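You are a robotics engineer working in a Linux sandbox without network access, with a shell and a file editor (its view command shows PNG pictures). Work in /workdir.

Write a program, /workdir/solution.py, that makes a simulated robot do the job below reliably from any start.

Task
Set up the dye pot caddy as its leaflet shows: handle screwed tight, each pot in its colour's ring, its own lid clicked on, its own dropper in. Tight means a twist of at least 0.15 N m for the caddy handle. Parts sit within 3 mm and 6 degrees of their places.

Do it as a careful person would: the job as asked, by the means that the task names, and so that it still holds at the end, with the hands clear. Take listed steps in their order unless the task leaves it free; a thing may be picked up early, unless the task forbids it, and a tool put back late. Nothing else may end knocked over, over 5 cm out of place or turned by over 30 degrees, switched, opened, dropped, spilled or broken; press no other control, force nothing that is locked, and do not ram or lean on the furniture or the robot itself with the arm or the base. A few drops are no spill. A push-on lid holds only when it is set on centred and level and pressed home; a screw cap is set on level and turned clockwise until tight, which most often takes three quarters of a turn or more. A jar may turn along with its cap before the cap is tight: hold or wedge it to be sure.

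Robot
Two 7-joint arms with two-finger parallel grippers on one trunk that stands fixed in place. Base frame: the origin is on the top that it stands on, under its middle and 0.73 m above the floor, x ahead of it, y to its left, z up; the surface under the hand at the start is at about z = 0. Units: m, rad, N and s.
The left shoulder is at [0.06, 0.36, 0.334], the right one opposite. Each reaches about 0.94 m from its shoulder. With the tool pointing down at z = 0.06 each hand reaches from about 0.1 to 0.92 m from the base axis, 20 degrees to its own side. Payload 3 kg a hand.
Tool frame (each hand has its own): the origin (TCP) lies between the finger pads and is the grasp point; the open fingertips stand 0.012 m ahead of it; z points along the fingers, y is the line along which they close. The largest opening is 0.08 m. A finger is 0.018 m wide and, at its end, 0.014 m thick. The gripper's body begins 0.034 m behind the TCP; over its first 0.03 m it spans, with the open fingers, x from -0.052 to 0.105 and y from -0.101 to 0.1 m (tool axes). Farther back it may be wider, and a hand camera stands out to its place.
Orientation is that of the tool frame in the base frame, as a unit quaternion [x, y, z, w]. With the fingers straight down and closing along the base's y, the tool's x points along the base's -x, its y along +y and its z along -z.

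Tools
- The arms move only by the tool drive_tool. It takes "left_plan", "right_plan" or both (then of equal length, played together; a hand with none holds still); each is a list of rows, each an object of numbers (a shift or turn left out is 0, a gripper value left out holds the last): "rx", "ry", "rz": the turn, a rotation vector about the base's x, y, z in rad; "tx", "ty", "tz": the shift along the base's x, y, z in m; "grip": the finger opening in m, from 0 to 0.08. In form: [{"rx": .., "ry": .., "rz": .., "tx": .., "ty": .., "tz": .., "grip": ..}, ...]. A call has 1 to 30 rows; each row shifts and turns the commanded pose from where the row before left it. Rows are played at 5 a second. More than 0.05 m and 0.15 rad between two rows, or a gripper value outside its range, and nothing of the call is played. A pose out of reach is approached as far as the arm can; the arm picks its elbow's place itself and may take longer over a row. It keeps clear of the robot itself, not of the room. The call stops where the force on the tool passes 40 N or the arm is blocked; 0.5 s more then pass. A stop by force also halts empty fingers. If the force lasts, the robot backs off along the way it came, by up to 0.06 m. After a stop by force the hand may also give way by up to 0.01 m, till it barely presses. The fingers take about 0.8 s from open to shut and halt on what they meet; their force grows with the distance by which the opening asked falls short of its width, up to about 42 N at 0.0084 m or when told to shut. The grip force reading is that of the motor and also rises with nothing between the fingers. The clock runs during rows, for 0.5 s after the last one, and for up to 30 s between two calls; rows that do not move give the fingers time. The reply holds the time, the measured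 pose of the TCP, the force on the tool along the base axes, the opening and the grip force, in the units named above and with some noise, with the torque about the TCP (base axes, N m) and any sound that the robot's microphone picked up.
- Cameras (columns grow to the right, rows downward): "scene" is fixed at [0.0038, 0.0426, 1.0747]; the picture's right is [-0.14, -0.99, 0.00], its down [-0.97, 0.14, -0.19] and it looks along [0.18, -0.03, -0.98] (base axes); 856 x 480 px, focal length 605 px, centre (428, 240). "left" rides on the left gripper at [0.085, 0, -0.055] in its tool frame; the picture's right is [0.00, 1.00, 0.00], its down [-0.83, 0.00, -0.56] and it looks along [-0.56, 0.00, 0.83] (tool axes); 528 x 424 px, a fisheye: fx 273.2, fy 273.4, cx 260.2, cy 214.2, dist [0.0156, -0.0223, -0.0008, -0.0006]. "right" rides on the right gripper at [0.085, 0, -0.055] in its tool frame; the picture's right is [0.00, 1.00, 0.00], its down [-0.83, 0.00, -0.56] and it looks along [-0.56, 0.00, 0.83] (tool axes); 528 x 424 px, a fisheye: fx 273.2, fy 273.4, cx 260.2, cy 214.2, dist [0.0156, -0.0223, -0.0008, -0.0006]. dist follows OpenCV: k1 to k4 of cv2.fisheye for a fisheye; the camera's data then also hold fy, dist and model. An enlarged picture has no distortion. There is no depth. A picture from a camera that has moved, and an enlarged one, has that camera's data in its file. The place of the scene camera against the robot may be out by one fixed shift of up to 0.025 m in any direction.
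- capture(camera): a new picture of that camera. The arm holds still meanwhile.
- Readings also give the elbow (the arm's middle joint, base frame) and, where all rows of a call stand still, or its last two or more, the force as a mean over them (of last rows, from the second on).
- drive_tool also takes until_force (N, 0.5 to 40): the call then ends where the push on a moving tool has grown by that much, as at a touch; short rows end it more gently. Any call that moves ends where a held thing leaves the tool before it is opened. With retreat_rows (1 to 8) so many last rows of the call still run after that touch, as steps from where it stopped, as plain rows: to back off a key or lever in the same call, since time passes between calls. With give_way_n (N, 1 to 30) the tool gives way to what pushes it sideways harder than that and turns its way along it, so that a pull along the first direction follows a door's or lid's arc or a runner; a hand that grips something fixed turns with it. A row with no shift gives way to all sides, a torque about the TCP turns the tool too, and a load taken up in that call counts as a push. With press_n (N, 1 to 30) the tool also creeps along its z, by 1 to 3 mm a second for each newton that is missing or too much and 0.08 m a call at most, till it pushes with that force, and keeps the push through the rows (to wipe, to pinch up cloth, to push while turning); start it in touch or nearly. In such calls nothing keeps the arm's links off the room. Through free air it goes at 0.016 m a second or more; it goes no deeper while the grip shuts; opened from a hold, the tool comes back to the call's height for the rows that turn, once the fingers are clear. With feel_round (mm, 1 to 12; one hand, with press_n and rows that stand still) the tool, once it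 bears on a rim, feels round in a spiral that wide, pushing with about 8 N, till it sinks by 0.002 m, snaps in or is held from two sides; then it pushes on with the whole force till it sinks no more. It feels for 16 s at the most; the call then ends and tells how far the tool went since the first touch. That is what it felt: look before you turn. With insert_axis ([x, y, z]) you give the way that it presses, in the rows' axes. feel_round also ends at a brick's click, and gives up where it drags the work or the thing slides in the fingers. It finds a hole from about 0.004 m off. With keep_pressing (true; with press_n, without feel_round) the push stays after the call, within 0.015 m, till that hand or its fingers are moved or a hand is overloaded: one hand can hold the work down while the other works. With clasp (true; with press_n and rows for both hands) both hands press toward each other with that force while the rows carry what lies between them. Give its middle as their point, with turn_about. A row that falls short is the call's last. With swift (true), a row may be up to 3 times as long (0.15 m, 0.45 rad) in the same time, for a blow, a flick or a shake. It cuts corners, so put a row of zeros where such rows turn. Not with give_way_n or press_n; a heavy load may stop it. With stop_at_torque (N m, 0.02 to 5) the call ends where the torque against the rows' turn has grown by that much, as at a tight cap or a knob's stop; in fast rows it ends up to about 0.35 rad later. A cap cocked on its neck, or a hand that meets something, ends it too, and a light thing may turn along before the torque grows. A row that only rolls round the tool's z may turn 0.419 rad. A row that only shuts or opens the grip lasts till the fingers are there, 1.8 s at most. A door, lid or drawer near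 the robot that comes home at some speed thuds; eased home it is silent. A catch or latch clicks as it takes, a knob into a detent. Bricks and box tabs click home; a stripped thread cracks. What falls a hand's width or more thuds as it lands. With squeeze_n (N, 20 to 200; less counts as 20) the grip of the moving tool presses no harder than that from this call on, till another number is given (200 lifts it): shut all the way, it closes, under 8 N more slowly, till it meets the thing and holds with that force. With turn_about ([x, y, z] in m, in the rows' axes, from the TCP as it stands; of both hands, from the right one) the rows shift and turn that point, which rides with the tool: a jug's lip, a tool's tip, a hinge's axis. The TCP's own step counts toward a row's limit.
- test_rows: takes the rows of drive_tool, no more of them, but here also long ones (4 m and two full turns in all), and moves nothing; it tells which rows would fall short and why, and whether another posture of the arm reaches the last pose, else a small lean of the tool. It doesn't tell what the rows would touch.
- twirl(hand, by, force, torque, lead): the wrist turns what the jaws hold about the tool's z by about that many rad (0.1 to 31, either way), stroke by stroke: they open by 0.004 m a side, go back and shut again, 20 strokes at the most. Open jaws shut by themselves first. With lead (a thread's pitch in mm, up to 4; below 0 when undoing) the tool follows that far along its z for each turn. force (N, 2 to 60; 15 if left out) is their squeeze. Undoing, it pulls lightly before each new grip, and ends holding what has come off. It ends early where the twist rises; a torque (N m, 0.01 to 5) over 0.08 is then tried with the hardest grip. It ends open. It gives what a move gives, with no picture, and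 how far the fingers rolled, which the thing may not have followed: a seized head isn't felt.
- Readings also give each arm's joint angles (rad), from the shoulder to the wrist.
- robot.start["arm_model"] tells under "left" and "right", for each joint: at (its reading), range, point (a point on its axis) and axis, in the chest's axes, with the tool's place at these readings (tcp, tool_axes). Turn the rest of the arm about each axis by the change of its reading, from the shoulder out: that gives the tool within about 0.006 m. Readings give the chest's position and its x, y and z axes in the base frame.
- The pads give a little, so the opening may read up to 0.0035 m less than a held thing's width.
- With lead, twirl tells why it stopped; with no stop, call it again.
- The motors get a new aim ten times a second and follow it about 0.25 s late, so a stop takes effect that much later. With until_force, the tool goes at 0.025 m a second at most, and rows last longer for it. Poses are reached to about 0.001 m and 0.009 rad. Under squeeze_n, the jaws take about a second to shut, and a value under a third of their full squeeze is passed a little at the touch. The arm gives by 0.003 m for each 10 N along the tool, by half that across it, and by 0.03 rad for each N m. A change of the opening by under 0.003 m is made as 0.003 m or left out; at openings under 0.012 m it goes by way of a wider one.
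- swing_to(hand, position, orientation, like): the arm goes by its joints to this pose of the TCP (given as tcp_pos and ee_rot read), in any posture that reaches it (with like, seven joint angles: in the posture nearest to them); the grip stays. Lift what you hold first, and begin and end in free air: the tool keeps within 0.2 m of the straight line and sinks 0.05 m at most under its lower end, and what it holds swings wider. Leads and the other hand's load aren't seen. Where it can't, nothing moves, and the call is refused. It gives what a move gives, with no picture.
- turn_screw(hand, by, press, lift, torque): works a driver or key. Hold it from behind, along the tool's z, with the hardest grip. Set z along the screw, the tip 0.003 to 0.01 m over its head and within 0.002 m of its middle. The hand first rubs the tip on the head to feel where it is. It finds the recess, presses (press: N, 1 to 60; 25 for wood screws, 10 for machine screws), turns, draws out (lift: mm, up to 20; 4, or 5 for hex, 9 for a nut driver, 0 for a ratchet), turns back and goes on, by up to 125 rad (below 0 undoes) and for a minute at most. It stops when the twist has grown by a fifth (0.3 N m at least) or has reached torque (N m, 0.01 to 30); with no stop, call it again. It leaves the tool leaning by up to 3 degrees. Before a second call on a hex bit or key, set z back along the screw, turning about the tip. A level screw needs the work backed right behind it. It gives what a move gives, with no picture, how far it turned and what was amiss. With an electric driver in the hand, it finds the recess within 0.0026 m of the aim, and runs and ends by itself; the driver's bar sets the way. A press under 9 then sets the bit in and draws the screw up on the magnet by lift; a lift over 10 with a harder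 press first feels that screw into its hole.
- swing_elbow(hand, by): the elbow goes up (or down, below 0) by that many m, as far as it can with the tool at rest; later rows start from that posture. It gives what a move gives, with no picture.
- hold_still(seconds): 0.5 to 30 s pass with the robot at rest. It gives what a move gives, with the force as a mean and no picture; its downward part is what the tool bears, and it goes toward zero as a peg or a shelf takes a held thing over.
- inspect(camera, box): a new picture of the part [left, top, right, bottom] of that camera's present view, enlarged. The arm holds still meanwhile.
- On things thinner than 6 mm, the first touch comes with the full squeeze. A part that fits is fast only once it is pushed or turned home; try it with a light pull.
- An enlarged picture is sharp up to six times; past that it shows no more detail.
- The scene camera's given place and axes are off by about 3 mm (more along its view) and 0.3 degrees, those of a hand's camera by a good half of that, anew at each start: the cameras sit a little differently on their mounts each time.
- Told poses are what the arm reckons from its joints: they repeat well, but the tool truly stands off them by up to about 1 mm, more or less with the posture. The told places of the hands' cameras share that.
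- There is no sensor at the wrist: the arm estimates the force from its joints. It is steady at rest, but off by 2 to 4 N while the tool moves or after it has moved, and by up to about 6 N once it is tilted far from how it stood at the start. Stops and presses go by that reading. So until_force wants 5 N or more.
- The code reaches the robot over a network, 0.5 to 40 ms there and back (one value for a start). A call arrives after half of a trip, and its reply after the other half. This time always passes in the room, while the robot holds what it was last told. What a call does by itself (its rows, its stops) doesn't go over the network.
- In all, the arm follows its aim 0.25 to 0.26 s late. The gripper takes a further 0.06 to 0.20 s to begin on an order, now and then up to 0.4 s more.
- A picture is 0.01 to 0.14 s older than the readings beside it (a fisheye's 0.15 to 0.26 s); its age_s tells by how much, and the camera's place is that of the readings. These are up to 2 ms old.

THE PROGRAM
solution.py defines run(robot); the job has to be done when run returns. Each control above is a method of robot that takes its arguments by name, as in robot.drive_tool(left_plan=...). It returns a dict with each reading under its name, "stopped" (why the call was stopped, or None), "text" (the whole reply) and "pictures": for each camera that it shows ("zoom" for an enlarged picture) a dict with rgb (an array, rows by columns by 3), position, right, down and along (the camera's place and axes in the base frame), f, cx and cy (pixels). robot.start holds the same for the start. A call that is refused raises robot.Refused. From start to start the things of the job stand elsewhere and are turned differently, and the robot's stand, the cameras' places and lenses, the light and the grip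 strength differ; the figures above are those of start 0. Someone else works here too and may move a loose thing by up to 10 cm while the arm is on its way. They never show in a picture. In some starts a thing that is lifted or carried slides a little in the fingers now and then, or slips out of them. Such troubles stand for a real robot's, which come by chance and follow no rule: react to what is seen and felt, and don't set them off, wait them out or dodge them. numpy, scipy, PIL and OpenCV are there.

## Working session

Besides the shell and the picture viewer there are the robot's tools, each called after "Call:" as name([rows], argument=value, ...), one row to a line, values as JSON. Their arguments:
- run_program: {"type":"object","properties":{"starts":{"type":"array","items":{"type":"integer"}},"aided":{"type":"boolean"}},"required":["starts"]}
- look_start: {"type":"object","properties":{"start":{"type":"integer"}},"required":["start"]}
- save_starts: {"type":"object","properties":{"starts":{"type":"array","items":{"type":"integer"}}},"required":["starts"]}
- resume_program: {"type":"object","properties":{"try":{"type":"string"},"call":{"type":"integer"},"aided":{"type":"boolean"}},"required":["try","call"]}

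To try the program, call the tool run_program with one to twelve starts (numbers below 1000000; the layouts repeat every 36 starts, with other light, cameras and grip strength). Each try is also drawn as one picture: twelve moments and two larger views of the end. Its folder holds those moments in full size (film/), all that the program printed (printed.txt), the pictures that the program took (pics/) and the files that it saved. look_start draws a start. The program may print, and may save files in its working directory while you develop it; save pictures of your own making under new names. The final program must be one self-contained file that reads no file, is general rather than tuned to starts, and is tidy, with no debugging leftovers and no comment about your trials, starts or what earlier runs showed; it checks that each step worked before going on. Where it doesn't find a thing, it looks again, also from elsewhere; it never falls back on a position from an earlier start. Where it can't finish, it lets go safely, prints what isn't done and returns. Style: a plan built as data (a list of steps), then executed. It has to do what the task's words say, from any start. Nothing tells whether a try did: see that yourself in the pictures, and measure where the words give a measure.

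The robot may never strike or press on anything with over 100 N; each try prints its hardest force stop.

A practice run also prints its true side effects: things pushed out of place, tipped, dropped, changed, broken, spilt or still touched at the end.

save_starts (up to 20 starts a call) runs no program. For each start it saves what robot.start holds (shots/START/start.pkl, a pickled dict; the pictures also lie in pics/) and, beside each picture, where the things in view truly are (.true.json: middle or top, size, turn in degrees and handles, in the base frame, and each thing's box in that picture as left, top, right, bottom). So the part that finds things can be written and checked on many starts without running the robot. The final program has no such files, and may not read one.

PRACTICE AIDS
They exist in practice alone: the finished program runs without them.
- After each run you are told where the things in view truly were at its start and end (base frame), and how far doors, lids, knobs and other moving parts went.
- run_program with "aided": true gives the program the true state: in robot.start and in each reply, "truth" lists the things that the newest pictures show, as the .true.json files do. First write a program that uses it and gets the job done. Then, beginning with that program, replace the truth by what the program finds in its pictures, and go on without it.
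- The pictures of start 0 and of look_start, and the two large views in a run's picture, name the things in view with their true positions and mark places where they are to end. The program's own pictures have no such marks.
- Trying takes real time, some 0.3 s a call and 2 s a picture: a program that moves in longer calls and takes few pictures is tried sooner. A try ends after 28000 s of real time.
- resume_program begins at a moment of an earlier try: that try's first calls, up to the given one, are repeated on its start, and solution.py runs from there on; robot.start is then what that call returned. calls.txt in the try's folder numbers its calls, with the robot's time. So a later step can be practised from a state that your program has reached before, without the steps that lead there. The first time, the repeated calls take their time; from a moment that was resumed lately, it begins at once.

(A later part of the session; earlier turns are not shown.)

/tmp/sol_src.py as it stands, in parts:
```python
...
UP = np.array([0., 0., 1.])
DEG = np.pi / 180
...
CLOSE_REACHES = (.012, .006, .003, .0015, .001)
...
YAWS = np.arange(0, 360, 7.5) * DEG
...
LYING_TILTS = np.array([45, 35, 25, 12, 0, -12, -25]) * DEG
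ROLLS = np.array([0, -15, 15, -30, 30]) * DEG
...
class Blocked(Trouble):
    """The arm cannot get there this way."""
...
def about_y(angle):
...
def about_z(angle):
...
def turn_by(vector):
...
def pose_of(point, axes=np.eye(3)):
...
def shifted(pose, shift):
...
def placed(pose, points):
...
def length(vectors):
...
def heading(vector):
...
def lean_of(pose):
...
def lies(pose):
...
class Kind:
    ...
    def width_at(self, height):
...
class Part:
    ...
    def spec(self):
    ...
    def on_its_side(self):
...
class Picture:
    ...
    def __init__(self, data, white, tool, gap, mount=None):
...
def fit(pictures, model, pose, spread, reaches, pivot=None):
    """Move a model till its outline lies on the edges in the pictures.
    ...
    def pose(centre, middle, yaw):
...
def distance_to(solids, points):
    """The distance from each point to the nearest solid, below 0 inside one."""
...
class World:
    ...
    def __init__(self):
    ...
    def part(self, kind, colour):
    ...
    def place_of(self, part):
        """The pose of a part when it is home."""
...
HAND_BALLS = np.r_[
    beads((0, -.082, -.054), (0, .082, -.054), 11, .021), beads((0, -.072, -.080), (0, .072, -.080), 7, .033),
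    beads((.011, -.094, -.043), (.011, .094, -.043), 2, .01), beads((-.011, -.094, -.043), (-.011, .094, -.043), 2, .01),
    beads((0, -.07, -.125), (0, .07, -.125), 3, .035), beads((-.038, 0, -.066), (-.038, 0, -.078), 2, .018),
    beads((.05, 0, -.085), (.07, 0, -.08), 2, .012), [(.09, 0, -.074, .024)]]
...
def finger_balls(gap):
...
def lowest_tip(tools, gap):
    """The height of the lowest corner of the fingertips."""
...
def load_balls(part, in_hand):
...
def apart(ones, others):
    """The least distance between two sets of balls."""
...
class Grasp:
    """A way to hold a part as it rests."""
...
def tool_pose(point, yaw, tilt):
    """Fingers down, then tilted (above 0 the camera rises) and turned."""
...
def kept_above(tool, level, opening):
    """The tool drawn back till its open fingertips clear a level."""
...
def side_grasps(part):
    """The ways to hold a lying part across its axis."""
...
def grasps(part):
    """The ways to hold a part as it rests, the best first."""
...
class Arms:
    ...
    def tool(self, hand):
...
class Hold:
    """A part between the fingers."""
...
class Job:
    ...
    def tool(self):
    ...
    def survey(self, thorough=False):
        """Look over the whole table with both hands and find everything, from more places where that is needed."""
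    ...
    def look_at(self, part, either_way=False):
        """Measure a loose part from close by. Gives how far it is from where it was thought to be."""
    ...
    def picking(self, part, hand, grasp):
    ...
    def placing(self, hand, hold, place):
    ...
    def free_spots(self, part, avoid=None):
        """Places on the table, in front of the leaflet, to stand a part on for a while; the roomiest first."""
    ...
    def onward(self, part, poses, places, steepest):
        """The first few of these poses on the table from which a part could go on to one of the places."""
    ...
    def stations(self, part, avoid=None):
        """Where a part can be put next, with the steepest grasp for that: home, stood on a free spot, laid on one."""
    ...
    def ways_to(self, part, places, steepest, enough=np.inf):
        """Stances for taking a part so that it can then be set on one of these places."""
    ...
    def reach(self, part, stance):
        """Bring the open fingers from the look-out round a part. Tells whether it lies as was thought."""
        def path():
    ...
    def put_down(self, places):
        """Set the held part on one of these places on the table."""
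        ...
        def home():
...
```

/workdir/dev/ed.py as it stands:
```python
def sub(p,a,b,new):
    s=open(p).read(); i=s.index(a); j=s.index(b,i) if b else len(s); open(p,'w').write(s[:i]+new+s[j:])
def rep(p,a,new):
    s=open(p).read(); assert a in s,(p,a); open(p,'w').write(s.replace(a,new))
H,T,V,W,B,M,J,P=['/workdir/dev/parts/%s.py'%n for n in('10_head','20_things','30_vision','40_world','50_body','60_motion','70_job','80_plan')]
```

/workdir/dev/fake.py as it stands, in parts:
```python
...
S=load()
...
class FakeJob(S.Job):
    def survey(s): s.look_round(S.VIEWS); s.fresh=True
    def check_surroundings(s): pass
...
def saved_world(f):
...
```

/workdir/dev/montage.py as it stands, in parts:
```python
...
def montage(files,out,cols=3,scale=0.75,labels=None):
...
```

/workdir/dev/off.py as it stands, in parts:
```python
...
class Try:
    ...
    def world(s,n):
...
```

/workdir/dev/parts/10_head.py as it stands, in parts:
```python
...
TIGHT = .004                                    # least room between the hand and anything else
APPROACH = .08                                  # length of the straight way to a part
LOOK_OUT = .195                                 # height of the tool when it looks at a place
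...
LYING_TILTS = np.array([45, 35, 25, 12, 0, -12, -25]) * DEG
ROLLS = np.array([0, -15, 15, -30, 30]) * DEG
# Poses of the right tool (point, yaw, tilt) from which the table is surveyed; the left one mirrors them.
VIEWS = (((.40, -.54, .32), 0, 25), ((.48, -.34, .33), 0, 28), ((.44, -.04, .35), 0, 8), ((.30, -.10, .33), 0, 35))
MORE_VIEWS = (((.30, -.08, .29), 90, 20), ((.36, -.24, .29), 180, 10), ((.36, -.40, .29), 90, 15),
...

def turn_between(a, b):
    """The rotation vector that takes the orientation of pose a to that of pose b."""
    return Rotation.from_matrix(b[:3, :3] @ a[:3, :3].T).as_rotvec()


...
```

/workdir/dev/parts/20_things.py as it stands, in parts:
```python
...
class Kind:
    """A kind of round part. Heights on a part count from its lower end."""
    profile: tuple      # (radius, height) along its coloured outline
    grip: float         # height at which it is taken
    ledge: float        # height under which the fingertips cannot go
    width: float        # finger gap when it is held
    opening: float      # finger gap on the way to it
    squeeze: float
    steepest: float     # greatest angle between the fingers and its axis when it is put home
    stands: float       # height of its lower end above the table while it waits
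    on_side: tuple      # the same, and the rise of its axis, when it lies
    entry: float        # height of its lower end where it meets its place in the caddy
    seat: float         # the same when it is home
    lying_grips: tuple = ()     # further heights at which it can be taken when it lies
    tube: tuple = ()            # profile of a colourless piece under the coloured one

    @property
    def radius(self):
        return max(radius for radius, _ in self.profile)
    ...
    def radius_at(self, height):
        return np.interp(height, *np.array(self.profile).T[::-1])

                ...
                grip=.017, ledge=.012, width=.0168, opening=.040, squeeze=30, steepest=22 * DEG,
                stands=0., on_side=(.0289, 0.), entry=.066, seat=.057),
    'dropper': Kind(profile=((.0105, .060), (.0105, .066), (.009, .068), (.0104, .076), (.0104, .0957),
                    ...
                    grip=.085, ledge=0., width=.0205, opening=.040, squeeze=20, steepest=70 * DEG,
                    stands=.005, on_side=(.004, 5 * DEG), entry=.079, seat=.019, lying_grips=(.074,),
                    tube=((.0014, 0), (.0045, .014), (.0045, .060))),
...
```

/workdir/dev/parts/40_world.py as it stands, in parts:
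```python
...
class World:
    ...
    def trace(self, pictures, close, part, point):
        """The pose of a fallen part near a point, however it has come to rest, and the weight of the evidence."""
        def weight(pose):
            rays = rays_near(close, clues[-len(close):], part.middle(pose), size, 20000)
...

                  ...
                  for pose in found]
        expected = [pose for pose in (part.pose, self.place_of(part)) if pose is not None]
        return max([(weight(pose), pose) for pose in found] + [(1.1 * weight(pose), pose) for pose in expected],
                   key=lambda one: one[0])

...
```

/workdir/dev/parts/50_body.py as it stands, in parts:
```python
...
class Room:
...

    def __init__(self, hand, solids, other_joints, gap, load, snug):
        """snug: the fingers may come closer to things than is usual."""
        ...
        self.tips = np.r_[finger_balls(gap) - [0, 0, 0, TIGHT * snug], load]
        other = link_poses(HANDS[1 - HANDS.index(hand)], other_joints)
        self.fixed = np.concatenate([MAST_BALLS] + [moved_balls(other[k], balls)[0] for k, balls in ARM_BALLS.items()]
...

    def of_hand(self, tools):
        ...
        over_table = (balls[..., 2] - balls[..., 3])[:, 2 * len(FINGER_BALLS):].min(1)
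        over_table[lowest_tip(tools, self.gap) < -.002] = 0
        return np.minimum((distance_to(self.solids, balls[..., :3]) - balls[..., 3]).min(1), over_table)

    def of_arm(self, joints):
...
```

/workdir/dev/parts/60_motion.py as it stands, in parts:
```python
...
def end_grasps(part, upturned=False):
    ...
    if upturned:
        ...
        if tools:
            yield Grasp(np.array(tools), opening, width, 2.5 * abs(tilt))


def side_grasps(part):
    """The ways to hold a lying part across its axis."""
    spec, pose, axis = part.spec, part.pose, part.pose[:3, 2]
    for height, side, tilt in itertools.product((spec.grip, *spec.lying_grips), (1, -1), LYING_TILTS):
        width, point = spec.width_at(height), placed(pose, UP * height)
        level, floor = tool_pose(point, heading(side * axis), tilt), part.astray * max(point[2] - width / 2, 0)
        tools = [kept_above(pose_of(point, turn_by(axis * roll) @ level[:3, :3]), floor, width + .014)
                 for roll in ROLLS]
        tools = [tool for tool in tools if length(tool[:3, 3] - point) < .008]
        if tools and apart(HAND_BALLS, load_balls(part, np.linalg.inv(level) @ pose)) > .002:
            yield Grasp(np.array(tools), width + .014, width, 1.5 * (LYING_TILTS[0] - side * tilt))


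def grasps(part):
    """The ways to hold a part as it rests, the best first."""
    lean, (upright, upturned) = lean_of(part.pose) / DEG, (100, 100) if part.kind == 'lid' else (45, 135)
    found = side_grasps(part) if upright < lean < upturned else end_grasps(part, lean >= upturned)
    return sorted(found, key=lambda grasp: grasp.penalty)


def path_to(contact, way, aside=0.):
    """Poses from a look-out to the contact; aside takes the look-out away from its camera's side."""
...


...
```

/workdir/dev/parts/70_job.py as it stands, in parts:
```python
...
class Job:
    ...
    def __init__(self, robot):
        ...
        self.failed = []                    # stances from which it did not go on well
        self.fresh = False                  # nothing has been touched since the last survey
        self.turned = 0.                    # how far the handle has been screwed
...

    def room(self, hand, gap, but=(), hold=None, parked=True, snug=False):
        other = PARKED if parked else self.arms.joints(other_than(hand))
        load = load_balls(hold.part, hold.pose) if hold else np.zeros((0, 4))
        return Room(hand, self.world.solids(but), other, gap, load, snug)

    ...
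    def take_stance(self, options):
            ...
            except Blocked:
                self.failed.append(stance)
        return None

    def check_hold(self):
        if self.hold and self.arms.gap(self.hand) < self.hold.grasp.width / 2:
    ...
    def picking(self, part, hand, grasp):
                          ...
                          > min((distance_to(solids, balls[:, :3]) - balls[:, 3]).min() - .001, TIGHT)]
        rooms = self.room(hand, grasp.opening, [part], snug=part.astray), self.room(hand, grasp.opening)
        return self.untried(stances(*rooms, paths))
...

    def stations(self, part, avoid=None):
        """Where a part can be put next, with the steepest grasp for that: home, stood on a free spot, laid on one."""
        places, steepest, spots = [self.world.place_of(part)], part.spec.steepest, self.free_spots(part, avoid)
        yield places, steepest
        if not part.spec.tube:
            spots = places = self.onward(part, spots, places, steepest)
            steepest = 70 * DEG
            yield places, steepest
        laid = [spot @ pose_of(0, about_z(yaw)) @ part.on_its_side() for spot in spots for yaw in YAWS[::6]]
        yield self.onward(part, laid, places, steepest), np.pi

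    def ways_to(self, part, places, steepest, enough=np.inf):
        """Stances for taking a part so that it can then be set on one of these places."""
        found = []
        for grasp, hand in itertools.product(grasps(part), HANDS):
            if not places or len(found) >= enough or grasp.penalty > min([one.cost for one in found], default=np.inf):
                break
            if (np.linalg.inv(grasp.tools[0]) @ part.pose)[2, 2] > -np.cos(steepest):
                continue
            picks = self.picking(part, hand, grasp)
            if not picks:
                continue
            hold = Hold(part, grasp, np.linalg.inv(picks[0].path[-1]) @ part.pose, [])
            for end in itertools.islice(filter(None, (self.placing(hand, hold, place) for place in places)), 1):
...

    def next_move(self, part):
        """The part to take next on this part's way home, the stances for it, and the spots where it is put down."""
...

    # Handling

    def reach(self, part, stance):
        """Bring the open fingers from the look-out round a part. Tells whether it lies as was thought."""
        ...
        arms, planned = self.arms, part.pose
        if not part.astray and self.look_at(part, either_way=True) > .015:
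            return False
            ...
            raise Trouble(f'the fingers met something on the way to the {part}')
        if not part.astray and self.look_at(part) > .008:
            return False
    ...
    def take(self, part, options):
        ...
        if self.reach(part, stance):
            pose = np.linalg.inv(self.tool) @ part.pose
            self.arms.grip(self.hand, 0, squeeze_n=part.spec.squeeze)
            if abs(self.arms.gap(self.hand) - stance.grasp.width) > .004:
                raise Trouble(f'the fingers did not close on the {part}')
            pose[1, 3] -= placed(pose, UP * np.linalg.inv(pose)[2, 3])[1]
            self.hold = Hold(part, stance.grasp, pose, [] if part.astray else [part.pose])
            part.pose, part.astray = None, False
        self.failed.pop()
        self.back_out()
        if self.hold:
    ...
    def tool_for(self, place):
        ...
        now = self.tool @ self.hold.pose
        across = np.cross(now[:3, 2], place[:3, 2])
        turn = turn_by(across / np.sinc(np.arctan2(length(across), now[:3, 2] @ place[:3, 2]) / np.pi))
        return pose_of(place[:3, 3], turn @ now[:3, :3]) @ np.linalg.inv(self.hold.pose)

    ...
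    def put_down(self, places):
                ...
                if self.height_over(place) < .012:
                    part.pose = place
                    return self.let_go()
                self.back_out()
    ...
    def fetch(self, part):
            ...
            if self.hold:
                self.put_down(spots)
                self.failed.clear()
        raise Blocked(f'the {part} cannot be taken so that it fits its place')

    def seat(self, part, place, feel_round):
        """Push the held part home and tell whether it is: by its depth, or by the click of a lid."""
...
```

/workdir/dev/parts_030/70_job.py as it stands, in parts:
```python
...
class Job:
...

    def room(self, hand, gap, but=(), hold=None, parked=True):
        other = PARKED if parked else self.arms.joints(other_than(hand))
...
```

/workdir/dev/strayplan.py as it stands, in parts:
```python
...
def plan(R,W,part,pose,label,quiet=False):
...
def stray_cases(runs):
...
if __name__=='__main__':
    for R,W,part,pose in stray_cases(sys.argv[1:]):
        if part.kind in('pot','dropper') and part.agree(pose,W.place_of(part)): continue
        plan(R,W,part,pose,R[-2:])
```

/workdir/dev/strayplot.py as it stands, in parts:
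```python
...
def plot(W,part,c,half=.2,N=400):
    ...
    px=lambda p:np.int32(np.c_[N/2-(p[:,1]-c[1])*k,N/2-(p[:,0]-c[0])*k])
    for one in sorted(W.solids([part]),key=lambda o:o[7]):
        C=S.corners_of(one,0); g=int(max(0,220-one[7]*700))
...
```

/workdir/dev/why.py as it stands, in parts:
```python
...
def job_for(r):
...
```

View /tmp/m.png

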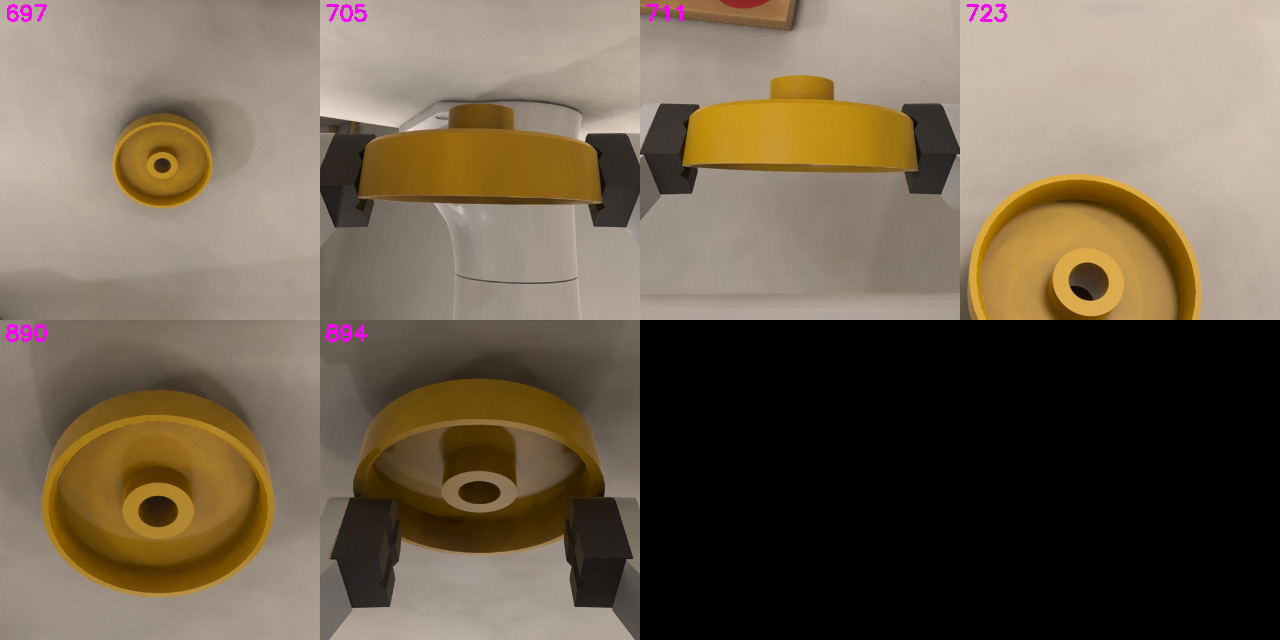

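```bash
cd /workdir; python - <<'E'
import sys; sys.path.insert(0,'dev')
from ed import *
rep(T,"on_side=(.0289, 0.)","on_side=(.064, 35 * DEG)")
rep(T,"    on_side: tuple      # the same, and the rise of its axis, when it lies","    on_side: tuple      # the same, and the rise of its axis, when it is laid down; a lid tips upright from there")
sub(B,"    def __init__(self, hand, solids, other_joints","        other = link_poses",'''    def __init__(self, hand, solids, other_joints, gap, load, daring):
        self.hand, self.solids, self.gap, self.daring = hand, solids, gap, daring
        self.tips = np.r_[finger_balls(gap), load]
''')
rep(B,'''        over_table[lowest_tip(tools, self.gap) < -.002] = 0
        return np.minimum((distance_to(self.solids, balls[..., :3]) - balls[..., 3]).min(1), over_table)
''','''        over_table[lowest_tip(tools, self.gap) < -.002] = -1
        return np.minimum((distance_to(self.solids, balls[..., :3]) - balls[..., 3]).min(1), over_table) + self.daring
''')
rep(H,"APPROACH = ","DARING = .0026                                  # so much of it is given up where there is no other way\nAPPROACH = ")
rep(M,"part.astray * max(point[2] - width / 2, 0)","part.astray * max(point[2] - width / 2 + .0015, 0)")
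rep(J,"parked=True, snug=False):","parked=True):")
rep(J,"other, gap, load, snug)","other, gap, load, self.daring)")
rep(J,"[part], snug=part.astray), ","[part]), ")
rep(J,"        self.fresh = False                  # nothing","        self.daring = 0.                    # how much closer than usual the hand may come to things\n        self.fresh = False                  # nothing")
sub(J,"    def next_move","    # Handling",'''    def moves(self, part):
        """What could be taken next on a part's way home, and where to: the part, or else one that is in its way."""
        for station in itertools.islice(self.stations(part), 3 if part.lying else 2):
            yield part, *station
        middle = part.middle(part.pose) * [1, 1, 0]
        others = [one for one in self.world.parts if one.kind in ('pot', 'lid') and one is not part and not one.home
                  and one.pose is not None and length(one.pose[:3, 3] - middle) < .18]
        for other in sorted(others, key=lambda one: length(one.pose[:3, 3] - middle) - one.spec.height):
            yield other, *next(itertools.islice(self.stations(other, middle), 1, None))

    def next_move(self, part):
        """The part to take next, the stances for it, and the spots where it is put down unless it goes home."""
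        for self.daring in (0., DARING)[part.astray:]:
            for number, (taken, places, steepest) in enumerate(self.moves(part)):
                options = self.ways_to(taken, places, steepest)
                if options:
                    self.daring += .001     # in the fingers it will not sit quite as planned
                    return taken, options, places if number else []
        self.failed.clear()
        raise Blocked(f'the {part} cannot be taken so that it fits its place')

''')
rep(J,'''        self.failed.append(stance)
        if self.reach(part, stance):
''','''        self.failed.append(stance)
        astray, part.astray = part.astray, True     # unless the following goes well
        if self.reach(part, stance, look=not astray):
''')
rep(J,"[] if part.astray else [part.pose])\n            part.pose, part.astray = None, False\n        self.failed.pop()\n","[] if astray else [part.pose])\n            part.pose = None\n        part.astray = False\n        self.failed.pop()\n")
rep(J,"def reach(self, part, stance):","def reach(self, part, stance, look):")
rep(J,"if not part.astray and self.look_at(part, either","if look and self.look_at(part, either")
rep(J,"if not part.astray and self.look_at(part) >","if look and self.look_at(part) >")
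rep(J,"                    part.pose = place\n","                    part.pose, part.astray = place, part.kind == 'lid' and lies(place)\n")
rep(J,'''                self.put_down(spots)
                self.failed.clear()
''','''                self.put_down(spots)
                self.failed.clear()
                if taken.astray:
                    self.survey()
''')
rep(W,'''        expected = [pose for pose in (part.pose, self.place_of(part)) if pose is not None]
''','''        expected = [self.place_of(part)]
        if part.pose is not None:
            expected.append(fit(close, part.model, part.pose, [.003, .003, .0003, 0, 0, .05], CLOSE_REACHES[1:]))
''')
E
cat > /tmp/x.py <<'E'
import sys; sys.path.insert(0,'/workdir/dev')
from strayplot import *
np.set_printoptions(precision=3,suppress=True)
ims=[]
for R,k,names,astray in (('runs/031_start4',-1,[('pot','yellow')],False),('runs/031_start0',-1,[('pot','red')],True),('runs/031_start9',-1,[('dropper','yellow'),('dropper','blue')],True)):
  for nm in names:
    W=saved_world(sorted(glob.glob(R+'/world*.pkl'),key=lambda f:int(f.split('world')[1][:-4]))[k]); part=W.part(*nm); ims.append(plot(W,part,part.middle(part.pose)))
    plan(R,W,part,part.pose,R[-2:])
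montage(ims,'/tmp/m.png',cols=4,scale=.8)
E
OMP_NUM_THREADS=1 python /tmp/x.py; grep -B4 'does not take the posture' runs/031_start9/log.txt | head -6 | cut -c1-200
```

```text
t4 y pot [0.323 0.296 0.03 ] lean 0 r-0 ok 12s
t0 r pot [0.439 0.256 0.026] lean 86  FAIL annot be taken so that it fits its place 3s
t9 y dropper [0.592 0.458 0.011] lean 95  FAIL annot be taken so that it fits its place 1s
t9 b dropper [0.458 0.233 0.039] lean 100  FAIL annot be taken so that it fits its place 2s
 757 1133.0     swing l dq 0.23  -> p [0.5301 0.2374 0.2199] F [ 1. -3.  0.] gap 0.0797   
 758 1134.2     swing l dq 0.23  -> p [0.5301 0.2374 0.2199] F [ 1. -3.  0.] gap 0.0797   
 759 1135.3     swing l dq 0.23  -> p [0.5301 0.2374 0.2199] F [ 1. -3.  0.] gap 0.0797   
 760 1136.4     swing l dq 0.23  -> p [0.5301 0.2374 0.2199] F [ 1. -3.  0.] gap 0.0797   
 760 1136.4 travel TROUBLE the arm does not take the posture asked for
--
```

View /tmp/m.png

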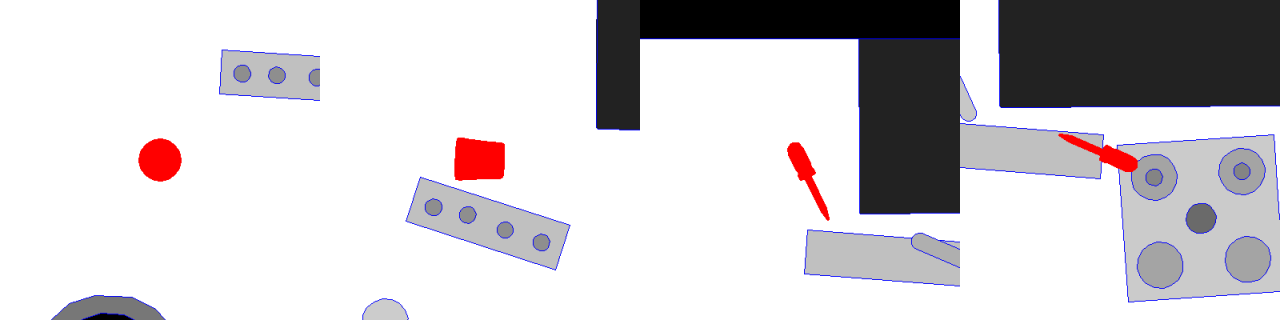

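```bash
cd /workdir; python - <<'E'
import sys; sys.path.insert(0,'dev')
from ed import *
rep(T,"lying_grips=(.074,)","lying_grips=(.074, .045, .022)")
rep(T,"np.interp(height, *np.array(self.profile).T[::-1])","np.interp(height, *np.array(self.tube + self.profile).T[::-1])")
rep(H,"ROLLS = np.array([0, -15, 15, -30, 30]) * DEG\n","ROLLS = np.array([0, -15, 15, -30, 30]) * DEG\nSKEWS = np.array([-20, 20, -40, 40]) * DEG\n")
rep(M,"""    width: float
    penalty: float
""","""    width: float
    slant: float            # angle between the fingers and the part's axis
    penalty: float
""")
rep(M,"opening, width, 2.5 * abs(tilt))","opening, width, np.pi - abs(tilt) if upturned else abs(tilt), 2.5 * abs(tilt))")
sub(M,"def side_grasps","def grasps",'''def side_grasps(part):
    """The ways to hold a lying part across its axis. Fingers that come askew turn it as they close."""
    spec, pose, axis = part.spec, part.pose, part.pose[:3, 2]
    for height, side, tilt in itertools.product((spec.grip, *spec.lying_grips), (1, -1), LYING_TILTS):
        width, point = spec.width_at(height), placed(pose, UP * height)
        square, floor = tool_pose(point, heading(side * axis), tilt), part.astray * max(point[2] - .009, 0)
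        if apart(HAND_BALLS, load_balls(part, np.linalg.inv(square) @ pose)) < .002:
            continue
        slant = np.arccos(-square[:3, 2] @ axis) if height > spec.profile[0][1] else np.pi
        for turns, opening, penalty in ((np.outer(ROLLS, axis), width + .014, 0.),
                                        (np.outer(SKEWS, UP), 1.3 * width + .028, 2.))[:1 + part.astray]:
            tools = [kept_above(pose_of(point, turn @ square[:3, :3]), floor, opening) for turn in turn_by(turns)]
            tools = [tool for tool in tools if length(tool[:3, 3] - point) < .008]
            if tools and opening < .08:
                yield Grasp(np.array(tools), opening, width, slant, penalty + 1.5 * (LYING_TILTS[0] - side * tilt))


''')
sub(M,"def path_to","def path_to",'''def pinched(tool, pose):
    """The pose of a part in the tool's frame, once the closing fingers have centred it and turned it square."""
    pose = np.linalg.inv(tool) @ pose
    point, axis = placed(pose, UP * np.linalg.inv(pose)[2, 3]), pose[:3, 2]
    return pose_of(point * [1, 0, 1], turn_onto(axis, axis * [1, 0, 1])) @ shifted(pose, -point)


''')
sub(H,"def turn_between","def turn_between",'''def turn_onto(a, b):
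    """The least turn that takes one direction to another."""
    across = np.cross(a, b)
    return turn_by(across * np.arctan2(length(across), a @ b) / (length(across) + 1e-12))


''')
rep(J,'''        across = np.cross(now[:3, 2], place[:3, 2])
        turn = turn_by(across / np.sinc(np.arctan2(length(across), now[:3, 2] @ place[:3, 2]) / np.pi))
        return pose_of(place[:3, 3], turn @ now[:3, :3]) @''','''        return pose_of(place[:3, 3], turn_onto(now[:3, 2], place[:3, 2]) @ now[:3, :3]) @''')
rep(J,"            pose = np.linalg.inv(self.tool) @ part.pose\n","            pose = pinched(self.tool, part.pose)\n")
rep(J,"            pose[1, 3] -= placed(pose, UP * np.linalg.inv(pose)[2, 3])[1]\n","")
rep(J,"np.linalg.inv(picks[0].path[-1]) @ part.pose, [])","pinched(picks[0].path[-1], part.pose), [])")
rep(J,'''            if (np.linalg.inv(grasp.tools[0]) @ part.pose)[2, 2] > -np.cos(steepest):
                continue
            picks = self.picking(part, hand, grasp)
''','''            picks = self.picking(part, hand, grasp) if grasp.slant <= steepest else []
''')
E
export OMP_NUM_THREADS=1; python /tmp/x.py; sed -i "s/        plan(R,W,part,pose,R\[-2:\])/        if part.lying: plan(R,W,part,pose,R[-2:])/" dev/strayplan.py; (timeout 500 python dev/strayplan.py runs/029_start{0,1,4,9} > /tmp/s1.txt 2>&1 &  timeout 500 python dev/strayplan.py runs/029_start{11,13,15,18} > /tmp/s2.txt 2>&1; wait); cat /tmp/s1.txt /tmp/s2.txt | sed 's/  */ /g; s/annot be taken so that it fits its place//' | sort -k3,3 -s
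```

```text
t4 y pot [0.323 0.296 0.03 ] lean 0 r-0 ok 11s
t0 r pot [0.439 0.256 0.026] lean 86  FAIL annot be taken so that it fits its place 3s
t9 y dropper [0.592 0.458 0.011] lean 95 l+45 ok 2s
t9 b dropper [0.458 0.233 0.039] lean 100 r-12,l+35 ok 4s
 ^^^^^^^^^^
 return lies(self.pose)
 ~~~~~~~^^^^^^
 ~~~~^^^^^^
 ^^^^^^^^^^
 return lies(self.pose)
 ~~~~~~~^^^^^^
 ~~~~^^^^^^
 return np.arccos(np.clip(pose[2, 2], -1, 1))
 return np.arccos(np.clip(pose[2, 2], -1, 1))
 return lean_of(pose) > 45 * DEG
 return lean_of(pose) > 45 * DEG
 File "/workdir/dev/strayplan.py", line 29, in <module>
 File "/tmp/sol_src.py", line 220, in lying
 File "/tmp/sol_src.py", line 108, in lies
 File "/tmp/sol_src.py", line 104, in lean_of
 File "/workdir/dev/strayplan.py", line 29, in <module>
 File "/tmp/sol_src.py", line 220, in lying
 File "/tmp/sol_src.py", line 108, in lies
 File "/tmp/sol_src.py", line 104, in lean_of
TypeError: 'NoneType' object is not subscriptable
TypeError: 'NoneType' object is not subscriptable
 if part.lying: plan(R,W,part,pose,R[-2:])
 if part.lying: plan(R,W,part,pose,R[-2:])
Traceback (most recent call last):
Traceback (most recent call last):
```

```bash
cd /workdir; export OMP_NUM_THREADS=1; sed -i "s/if part.lying: plan/if S.lies(pose): plan/" dev/strayplan.py; (timeout 500 python dev/strayplan.py runs/029_start{0,1,4,9} > /tmp/s1.txt 2>&1 &  timeout 500 python dev/strayplan.py runs/029_start{11,13,15,18} > /tmp/s2.txt 2>&1; wait); cat /tmp/s1.txt /tmp/s2.txt | sed 's/  */ /g; s/annot be taken so that it fits its place//' | sort -k3,3 -s; cat dev/tail_probe.py | tail -30
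```

```text
 ~~~~^^^^^^^^^^^^^^^^^^^^^^
 ~~~~~~~~~~~~^^^^^^
 self.fetch(part)
 ~~~~~~~~~~^^^^^^
 ~~~~~~~~~~~~~~^^^^^^
 ~~~~~~~~~~~~^^^^^^^^^^^^^^
t0 y dropper [0.507 0.329 0.01 ] lean 90 l-25 ok 3s
11 r dropper [0.206 0.019 0.01 ] lean 91 l+35,r+35 ok 3s
11 y dropper [0.331 0.199 0.019] lean 131 r+45,NONE,r+35 ok 5s
11 g dropper [0.468 0.076 0.011] lean 92 FAIL  1s
13 r dropper [0.454 0.074 0.089] lean 46 l+45 ok 1s
13 g dropper [0.431 0.269 0.012] lean 89 l+12,l+35 ok 4s
13 b dropper [0.435 0.166 0.011] lean 89 FAIL  1s
15 r dropper [0.427 0.254 0.01 ] lean 91 FAIL  1s
15 y dropper [ 0.388 -0.107 0.01 ] lean 92 l+25 ok 1s
18 r dropper [0.447 0.169 0.014] lean 102 FAIL  1s
18 y dropper [0.387 0.483 0.012] lean 88 l+45 ok 1s
t0 w handle [ 0.387 -0.41 0.02 ] lean 92 r+25,r+10 ok 10s
t1 w handle [ 0.472 -0.339 0.021] lean 92 r+35,r-0 ok 7s
11 w handle [ 0.498 -0.473 0.019] lean 92 r-25,NONE,NONE,r-0 ok 7s
13 w handle [ 0.582 -0.238 0.021] lean 92 l+45,l+0 ok 8s
15 w handle [ 0.391 -0.144 0.021] lean 92 l+12,r-25R-15,r+0 ok 19s
18 w handle [ 0.449 -0.188 0.019] lean 92 l-25,NONE,NONE,NONE,l-10 ok 8s
 for self.daring in (0., DARING)[part.astray:]:
TypeError: slice indices must be integers or None or have an __index__ method
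13 r lid [0.313 0.215 0.013] lean 179 lid:r+0 FAIL  17s
18 y lid [ 0.354 -0.151 0.012] lean 176 lid:l-0 FAIL  23s
18 g lid [ 0.257 -0.032 0.037] lean 157 lid:l-0 FAIL  14s
 File "/workdir/dev/strayplan.py", line 29, in <module>
 File "/workdir/dev/strayplan.py", line 11, in plan
 File "/tmp/sol_src.py", line 1810, in fit_part
 File "/tmp/sol_src.py", line 1746, in fetch
 File "/tmp/sol_src.py", line 1640, in next_move
 if S.lies(pose): plan(R,W,part,pose,R[-2:])
15 y pot [0.321 0.039 0.042] lean 48 l-25,r+45 ok 5s
15 g pot [0.147 0.102 0.025] lean 89 r+12,r+45 ok 10s
15 b pot [0.241 0.297 0.025] lean 78 r+0,r+45 ok 5s
Traceback (most recent call last):

# ---- probe
import re
def run(robot):
    job = Job(robot); job.start(); arms = job.arms
    part = job.world.part('lid', 'green'); pt = placed(part.pose, UP * .017); print(pt)
    job.use('right'); arms.grip('right', .04)
    out = open('probe.txt', 'w')
    for q in ([0.87, 0.51, 0.58, 2.23, -1.87, 0.22, 1.69],):
        job.travel('right', np.array(q))
        for tilt in (-25, -30, -35, -40):
            for yaw in range(60, 136, 15):
                line = []
                for back in (0, .005):
                    goal = kept_above(tool_pose(pt, yaw * DEG, tilt * DEG), .012, .04)
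                    goal = shifted(goal, -back * np.array([np.cos(yaw * DEG), np.sin(yaw * DEG), 0]))
                    a = shifted(goal, -.08 * goal[:3, 2]); t = arms.tool('right')
                    rows = [dict(zip(('tx', 'ty', 'tz', 'rx', 'ry', 'rz'), map(float, np.r_[a[:3, 3] - t[:3, 3], turn_between(t, a)])))]
                    rows += [dict(zip(('tx', 'ty', 'tz'), map(float, .02 * goal[:3, 2])))] * 4
                    r = arms.call('test_rows', right_plan=rows).get('right hand would fall short')
                    line.append((r or 'ok')[:230])
                print(tilt, yaw, '%.3f' % job.room('right', .04, [part]).of_hand(goal[None])[0], *line, sep=' | ', file=out, flush=True)
```

```bash
cd /workdir; export OMP_NUM_THREADS=1; python - <<'E'
import sys; sys.path.insert(0,'dev')
from ed import *
rep(H,"return lean_of(pose) > 45 * DEG","return bool(lean_of(pose) > 45 * DEG)")
E
cat > /tmp/y.py <<'E'
import sys; sys.path.insert(0,'/workdir/dev')
from strayplan import *
from why import job_for,best
np.set_printoptions(precision=3,suppress=True)
for R,W,part,pose in stray_cases(['runs/029_start18','runs/029_start13','runs/029_start1']):
    if part.kind=='lid' and S.lean_of(pose)>2.5:
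        job=job_for(R); job.world=W; part.pose=pose; part.astray=True; job.daring=S.DARING
        st=list(job.stations(part)); print(R,part,[len(p) for p,_ in st],[(p[:2,3].round(2),int(S.heading(p[:,2])/S.DEG)) for p in st[2][0]])
        for g in S.grasps(part):
            for hand in S.HANDS:
                picks=job.picking(part,hand,g)
                if picks:
                    hold=S.Hold(part,g,S.pinched(picks[0].path[-1],pose),[])
                    tilt=np.degrees(np.arctan2(-hold.pose[0,2],hold.pose[2,2]))
                    if abs(tilt)>25: print('  ',hand[0],int(tilt),len(picks),[len(job.placing(hand,hold,p)) for p in st[2][0]],end=';')
        print()
E
python /tmp/y.py
```

```text
runs/029_start18 yellow lid [1, 4, 4] [(array([ 0.39, -0.3 ]), 0), (array([ 0.39, -0.3 ]), 44), (array([ 0.4 , -0.31]), 90), (array([ 0.41, -0.3 ]), 135)]
   l -29 19 [0, 0, 0, 0];   r -29 8 [0, 0, 0, 0];   l 29 27 [0, 0, 0, 0];   r 29 9 [0, 0, 0, 0];   l 39 9 [0, 0, 0, 0];   r 39 3 [0, 0, 0, 0];
runs/029_start18 green lid [1, 4, 4] [(array([ 0.39, -0.3 ]), 0), (array([ 0.39, -0.3 ]), 44), (array([ 0.4 , -0.31]), 90), (array([ 0.41, -0.3 ]), 135)]

runs/029_start13 red lid [1, 4, 4] [(array([ 0.37, -0.16]), 0), (array([ 0.37, -0.17]), 44), (array([ 0.38, -0.17]), 90), (array([ 0.39, -0.17]), 135)]

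runs/029_start1 red lid [1, 4, 4] [(array([ 0.39, -0.17]), 0), (array([ 0.39, -0.18]), 44), (array([ 0.4 , -0.18]), 90), (array([ 0.41, -0.18]), 135)]
   l -29 14 [0, 0, 0, 0];   r -29 28 [0, 0, 0, 0];   l 29 13 [0, 0, 0, 0];   r 29 25 [0, 0, 0, 0];   l -35 2 [9, 0, 0, 0];   r -35 10 [6, 0, 0, 0];   l 40 18 [0, 0, 0, 0];   r 40 5 [0, 0, 0, 0];   l 44 20 [0, 0, 0, 0];   l 49 14 [0, 0, 0, 0];
```

```bash
cd /workdir; export OMP_NUM_THREADS=1; cat > /tmp/y.py <<'E'
import sys; sys.path.insert(0,'/workdir/dev')
from strayplan import *
from why import job_for,best
np.set_printoptions(precision=3,suppress=True)
for R,W,part,pose in stray_cases(['runs/029_start18','runs/029_start1']):
    if part.kind=='lid' and S.lean_of(pose)>3:
        job=job_for(R); job.world=W; part.pose=pose; part.astray=True; job.daring=S.DARING
        spot=list(job.stations(part))[1][0][0]
        for g in S.grasps(part):
            hold=S.Hold(part,g,S.pinched(g.tools[0],pose),[])
            if abs(np.degrees(np.arctan2(-hold.pose[0,2],hold.pose[2,2]))+30)<2:
              for h,rise in ((.05,25),(.056,25),(.056,28),(.064,28),(.064,32),(.075,32),(.075,35),(.09,35)):
                print(h,rise,[''.join('x' if job.placing(hand,hold,spot@S.pose_of(0,S.about_z(y))@S.pose_of([0,0,h],S.about_y(np.pi/2-rise*S.DEG))) else '.' for y in S.YAWS[::6]) for hand in S.HANDS])
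E
python /tmp/y.py
```

```text
0.05 25 ['........', '........']
0.056 25 ['........', '........']
0.056 28 ['........', '........']
0.064 28 ['........', '........']
0.064 32 ['........', '........']
0.075 32 ['........', '........']
0.075 35 ['........', '........']
0.09 35 ['........', '........']
0.05 25 ['x.......', 'x.......']
0.056 25 ['x.......', 'x.xx....']
0.056 28 ['x.......', 'x.......']
0.064 28 ['x.......', 'x..x....']
0.064 32 ['........', '........']
0.075 32 ['x.......', 'x.......']
0.075 35 ['........', '........']
0.09 35 ['x.......', 'x..x....']
```

```bash
cd /workdir; export OMP_NUM_THREADS=1; python - <<'E'
import sys; sys.path.insert(0,'dev')
from ed import *
rep(T,"on_side=(.064, 35 * DEG)","on_side=(.06, 30 * DEG)")
sub(J,"    def stations","    def ways_to",'''    def stations(self, part, avoid=None):
        """Where a part can be put next, with the steepest grasp for that: home, stood on a free spot, laid on one."""
        def laid(spots):
            return [spot @ pose_of(0, about_z(yaw)) @ part.on_its_side() for spot in spots for yaw in YAWS[::6]]

        home, spots = ([self.world.place_of(part)], part.spec.steepest), self.free_spots(part, avoid)
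        yield home
        if part.spec.tube:
            yield self.onward(part, laid(spots), *home), np.pi
        else:
            stood = self.onward(part, spots, *home), 70 * DEG
            yield stood
            yield laid(spots[:6]) if part.kind == 'lid' else self.onward(part, laid(stood[0]), *stood), np.pi

''')
E
sed -i "s/if S.lies(pose): plan/if S.lies(pose) and part.kind in sys.argv[1]: plan/; s/stray_cases(sys.argv\[1:\])/stray_cases(sys.argv[2:])/" dev/strayplan.py
sed -i "s/    def survey(s): s.look_round(S.VIEWS); s.fresh=True/    def survey(s):\n        s.look_round(S.VIEWS); s.fresh=True\n        for p in s.world.parts:\n            if p.kind=='lid' and p.astray and p.pose is not None and p.pose[2,3]>.05: p.pose=S.pose_of(p.pose[:3,3]*[1,1,0])/" dev/fake.py
(timeout 550 python dev/strayplan.py lid,dropper runs/029_start{1,4,9} > /tmp/s1.txt 2>&1 &  timeout 550 python dev/strayplan.py lid runs/029_start{13,18} > /tmp/s2.txt 2>&1; wait); cat /tmp/s1.txt /tmp/s2.txt | sed 's/  */ /g; s/annot be taken so that it fits its place//; s/\(NONE,\)\{3,\}/NONE*,/g' | sort -k3,3 -s
```

```text
t1 r dropper [0.481 0.165 0.052] lean 87 l-0,l+25 ok 4s
t1 y dropper [0.383 0.211 0.013] lean 88 l+25 ok 1s
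t4 r dropper [0.577 0.122 0.012] lean 89 FAIL  1s
t4 b dropper [0.559 0.105 0.012] lean 93 FAIL  1s
t9 g dropper [0.505 0.138 0.01 ] lean 92 FAIL  2s
t9 b dropper [0.538 0.439 0.012] lean 103 FAIL  2s
t1 r lid [0.287 0.197 0.013] lean 177 l-32,r+10 ok 15s
t9 g lid [0.441 0.185 0.029] lean 66 FAIL  4s
13 r lid [0.313 0.215 0.013] lean 179 lid:r+0 FAIL  12s
18 y lid [ 0.354 -0.151 0.012] lean 176 l-34,NONE*,r-10 ok 15s
18 g lid [ 0.257 -0.032 0.037] lean 157 lid:l-0 FAIL  9s
```

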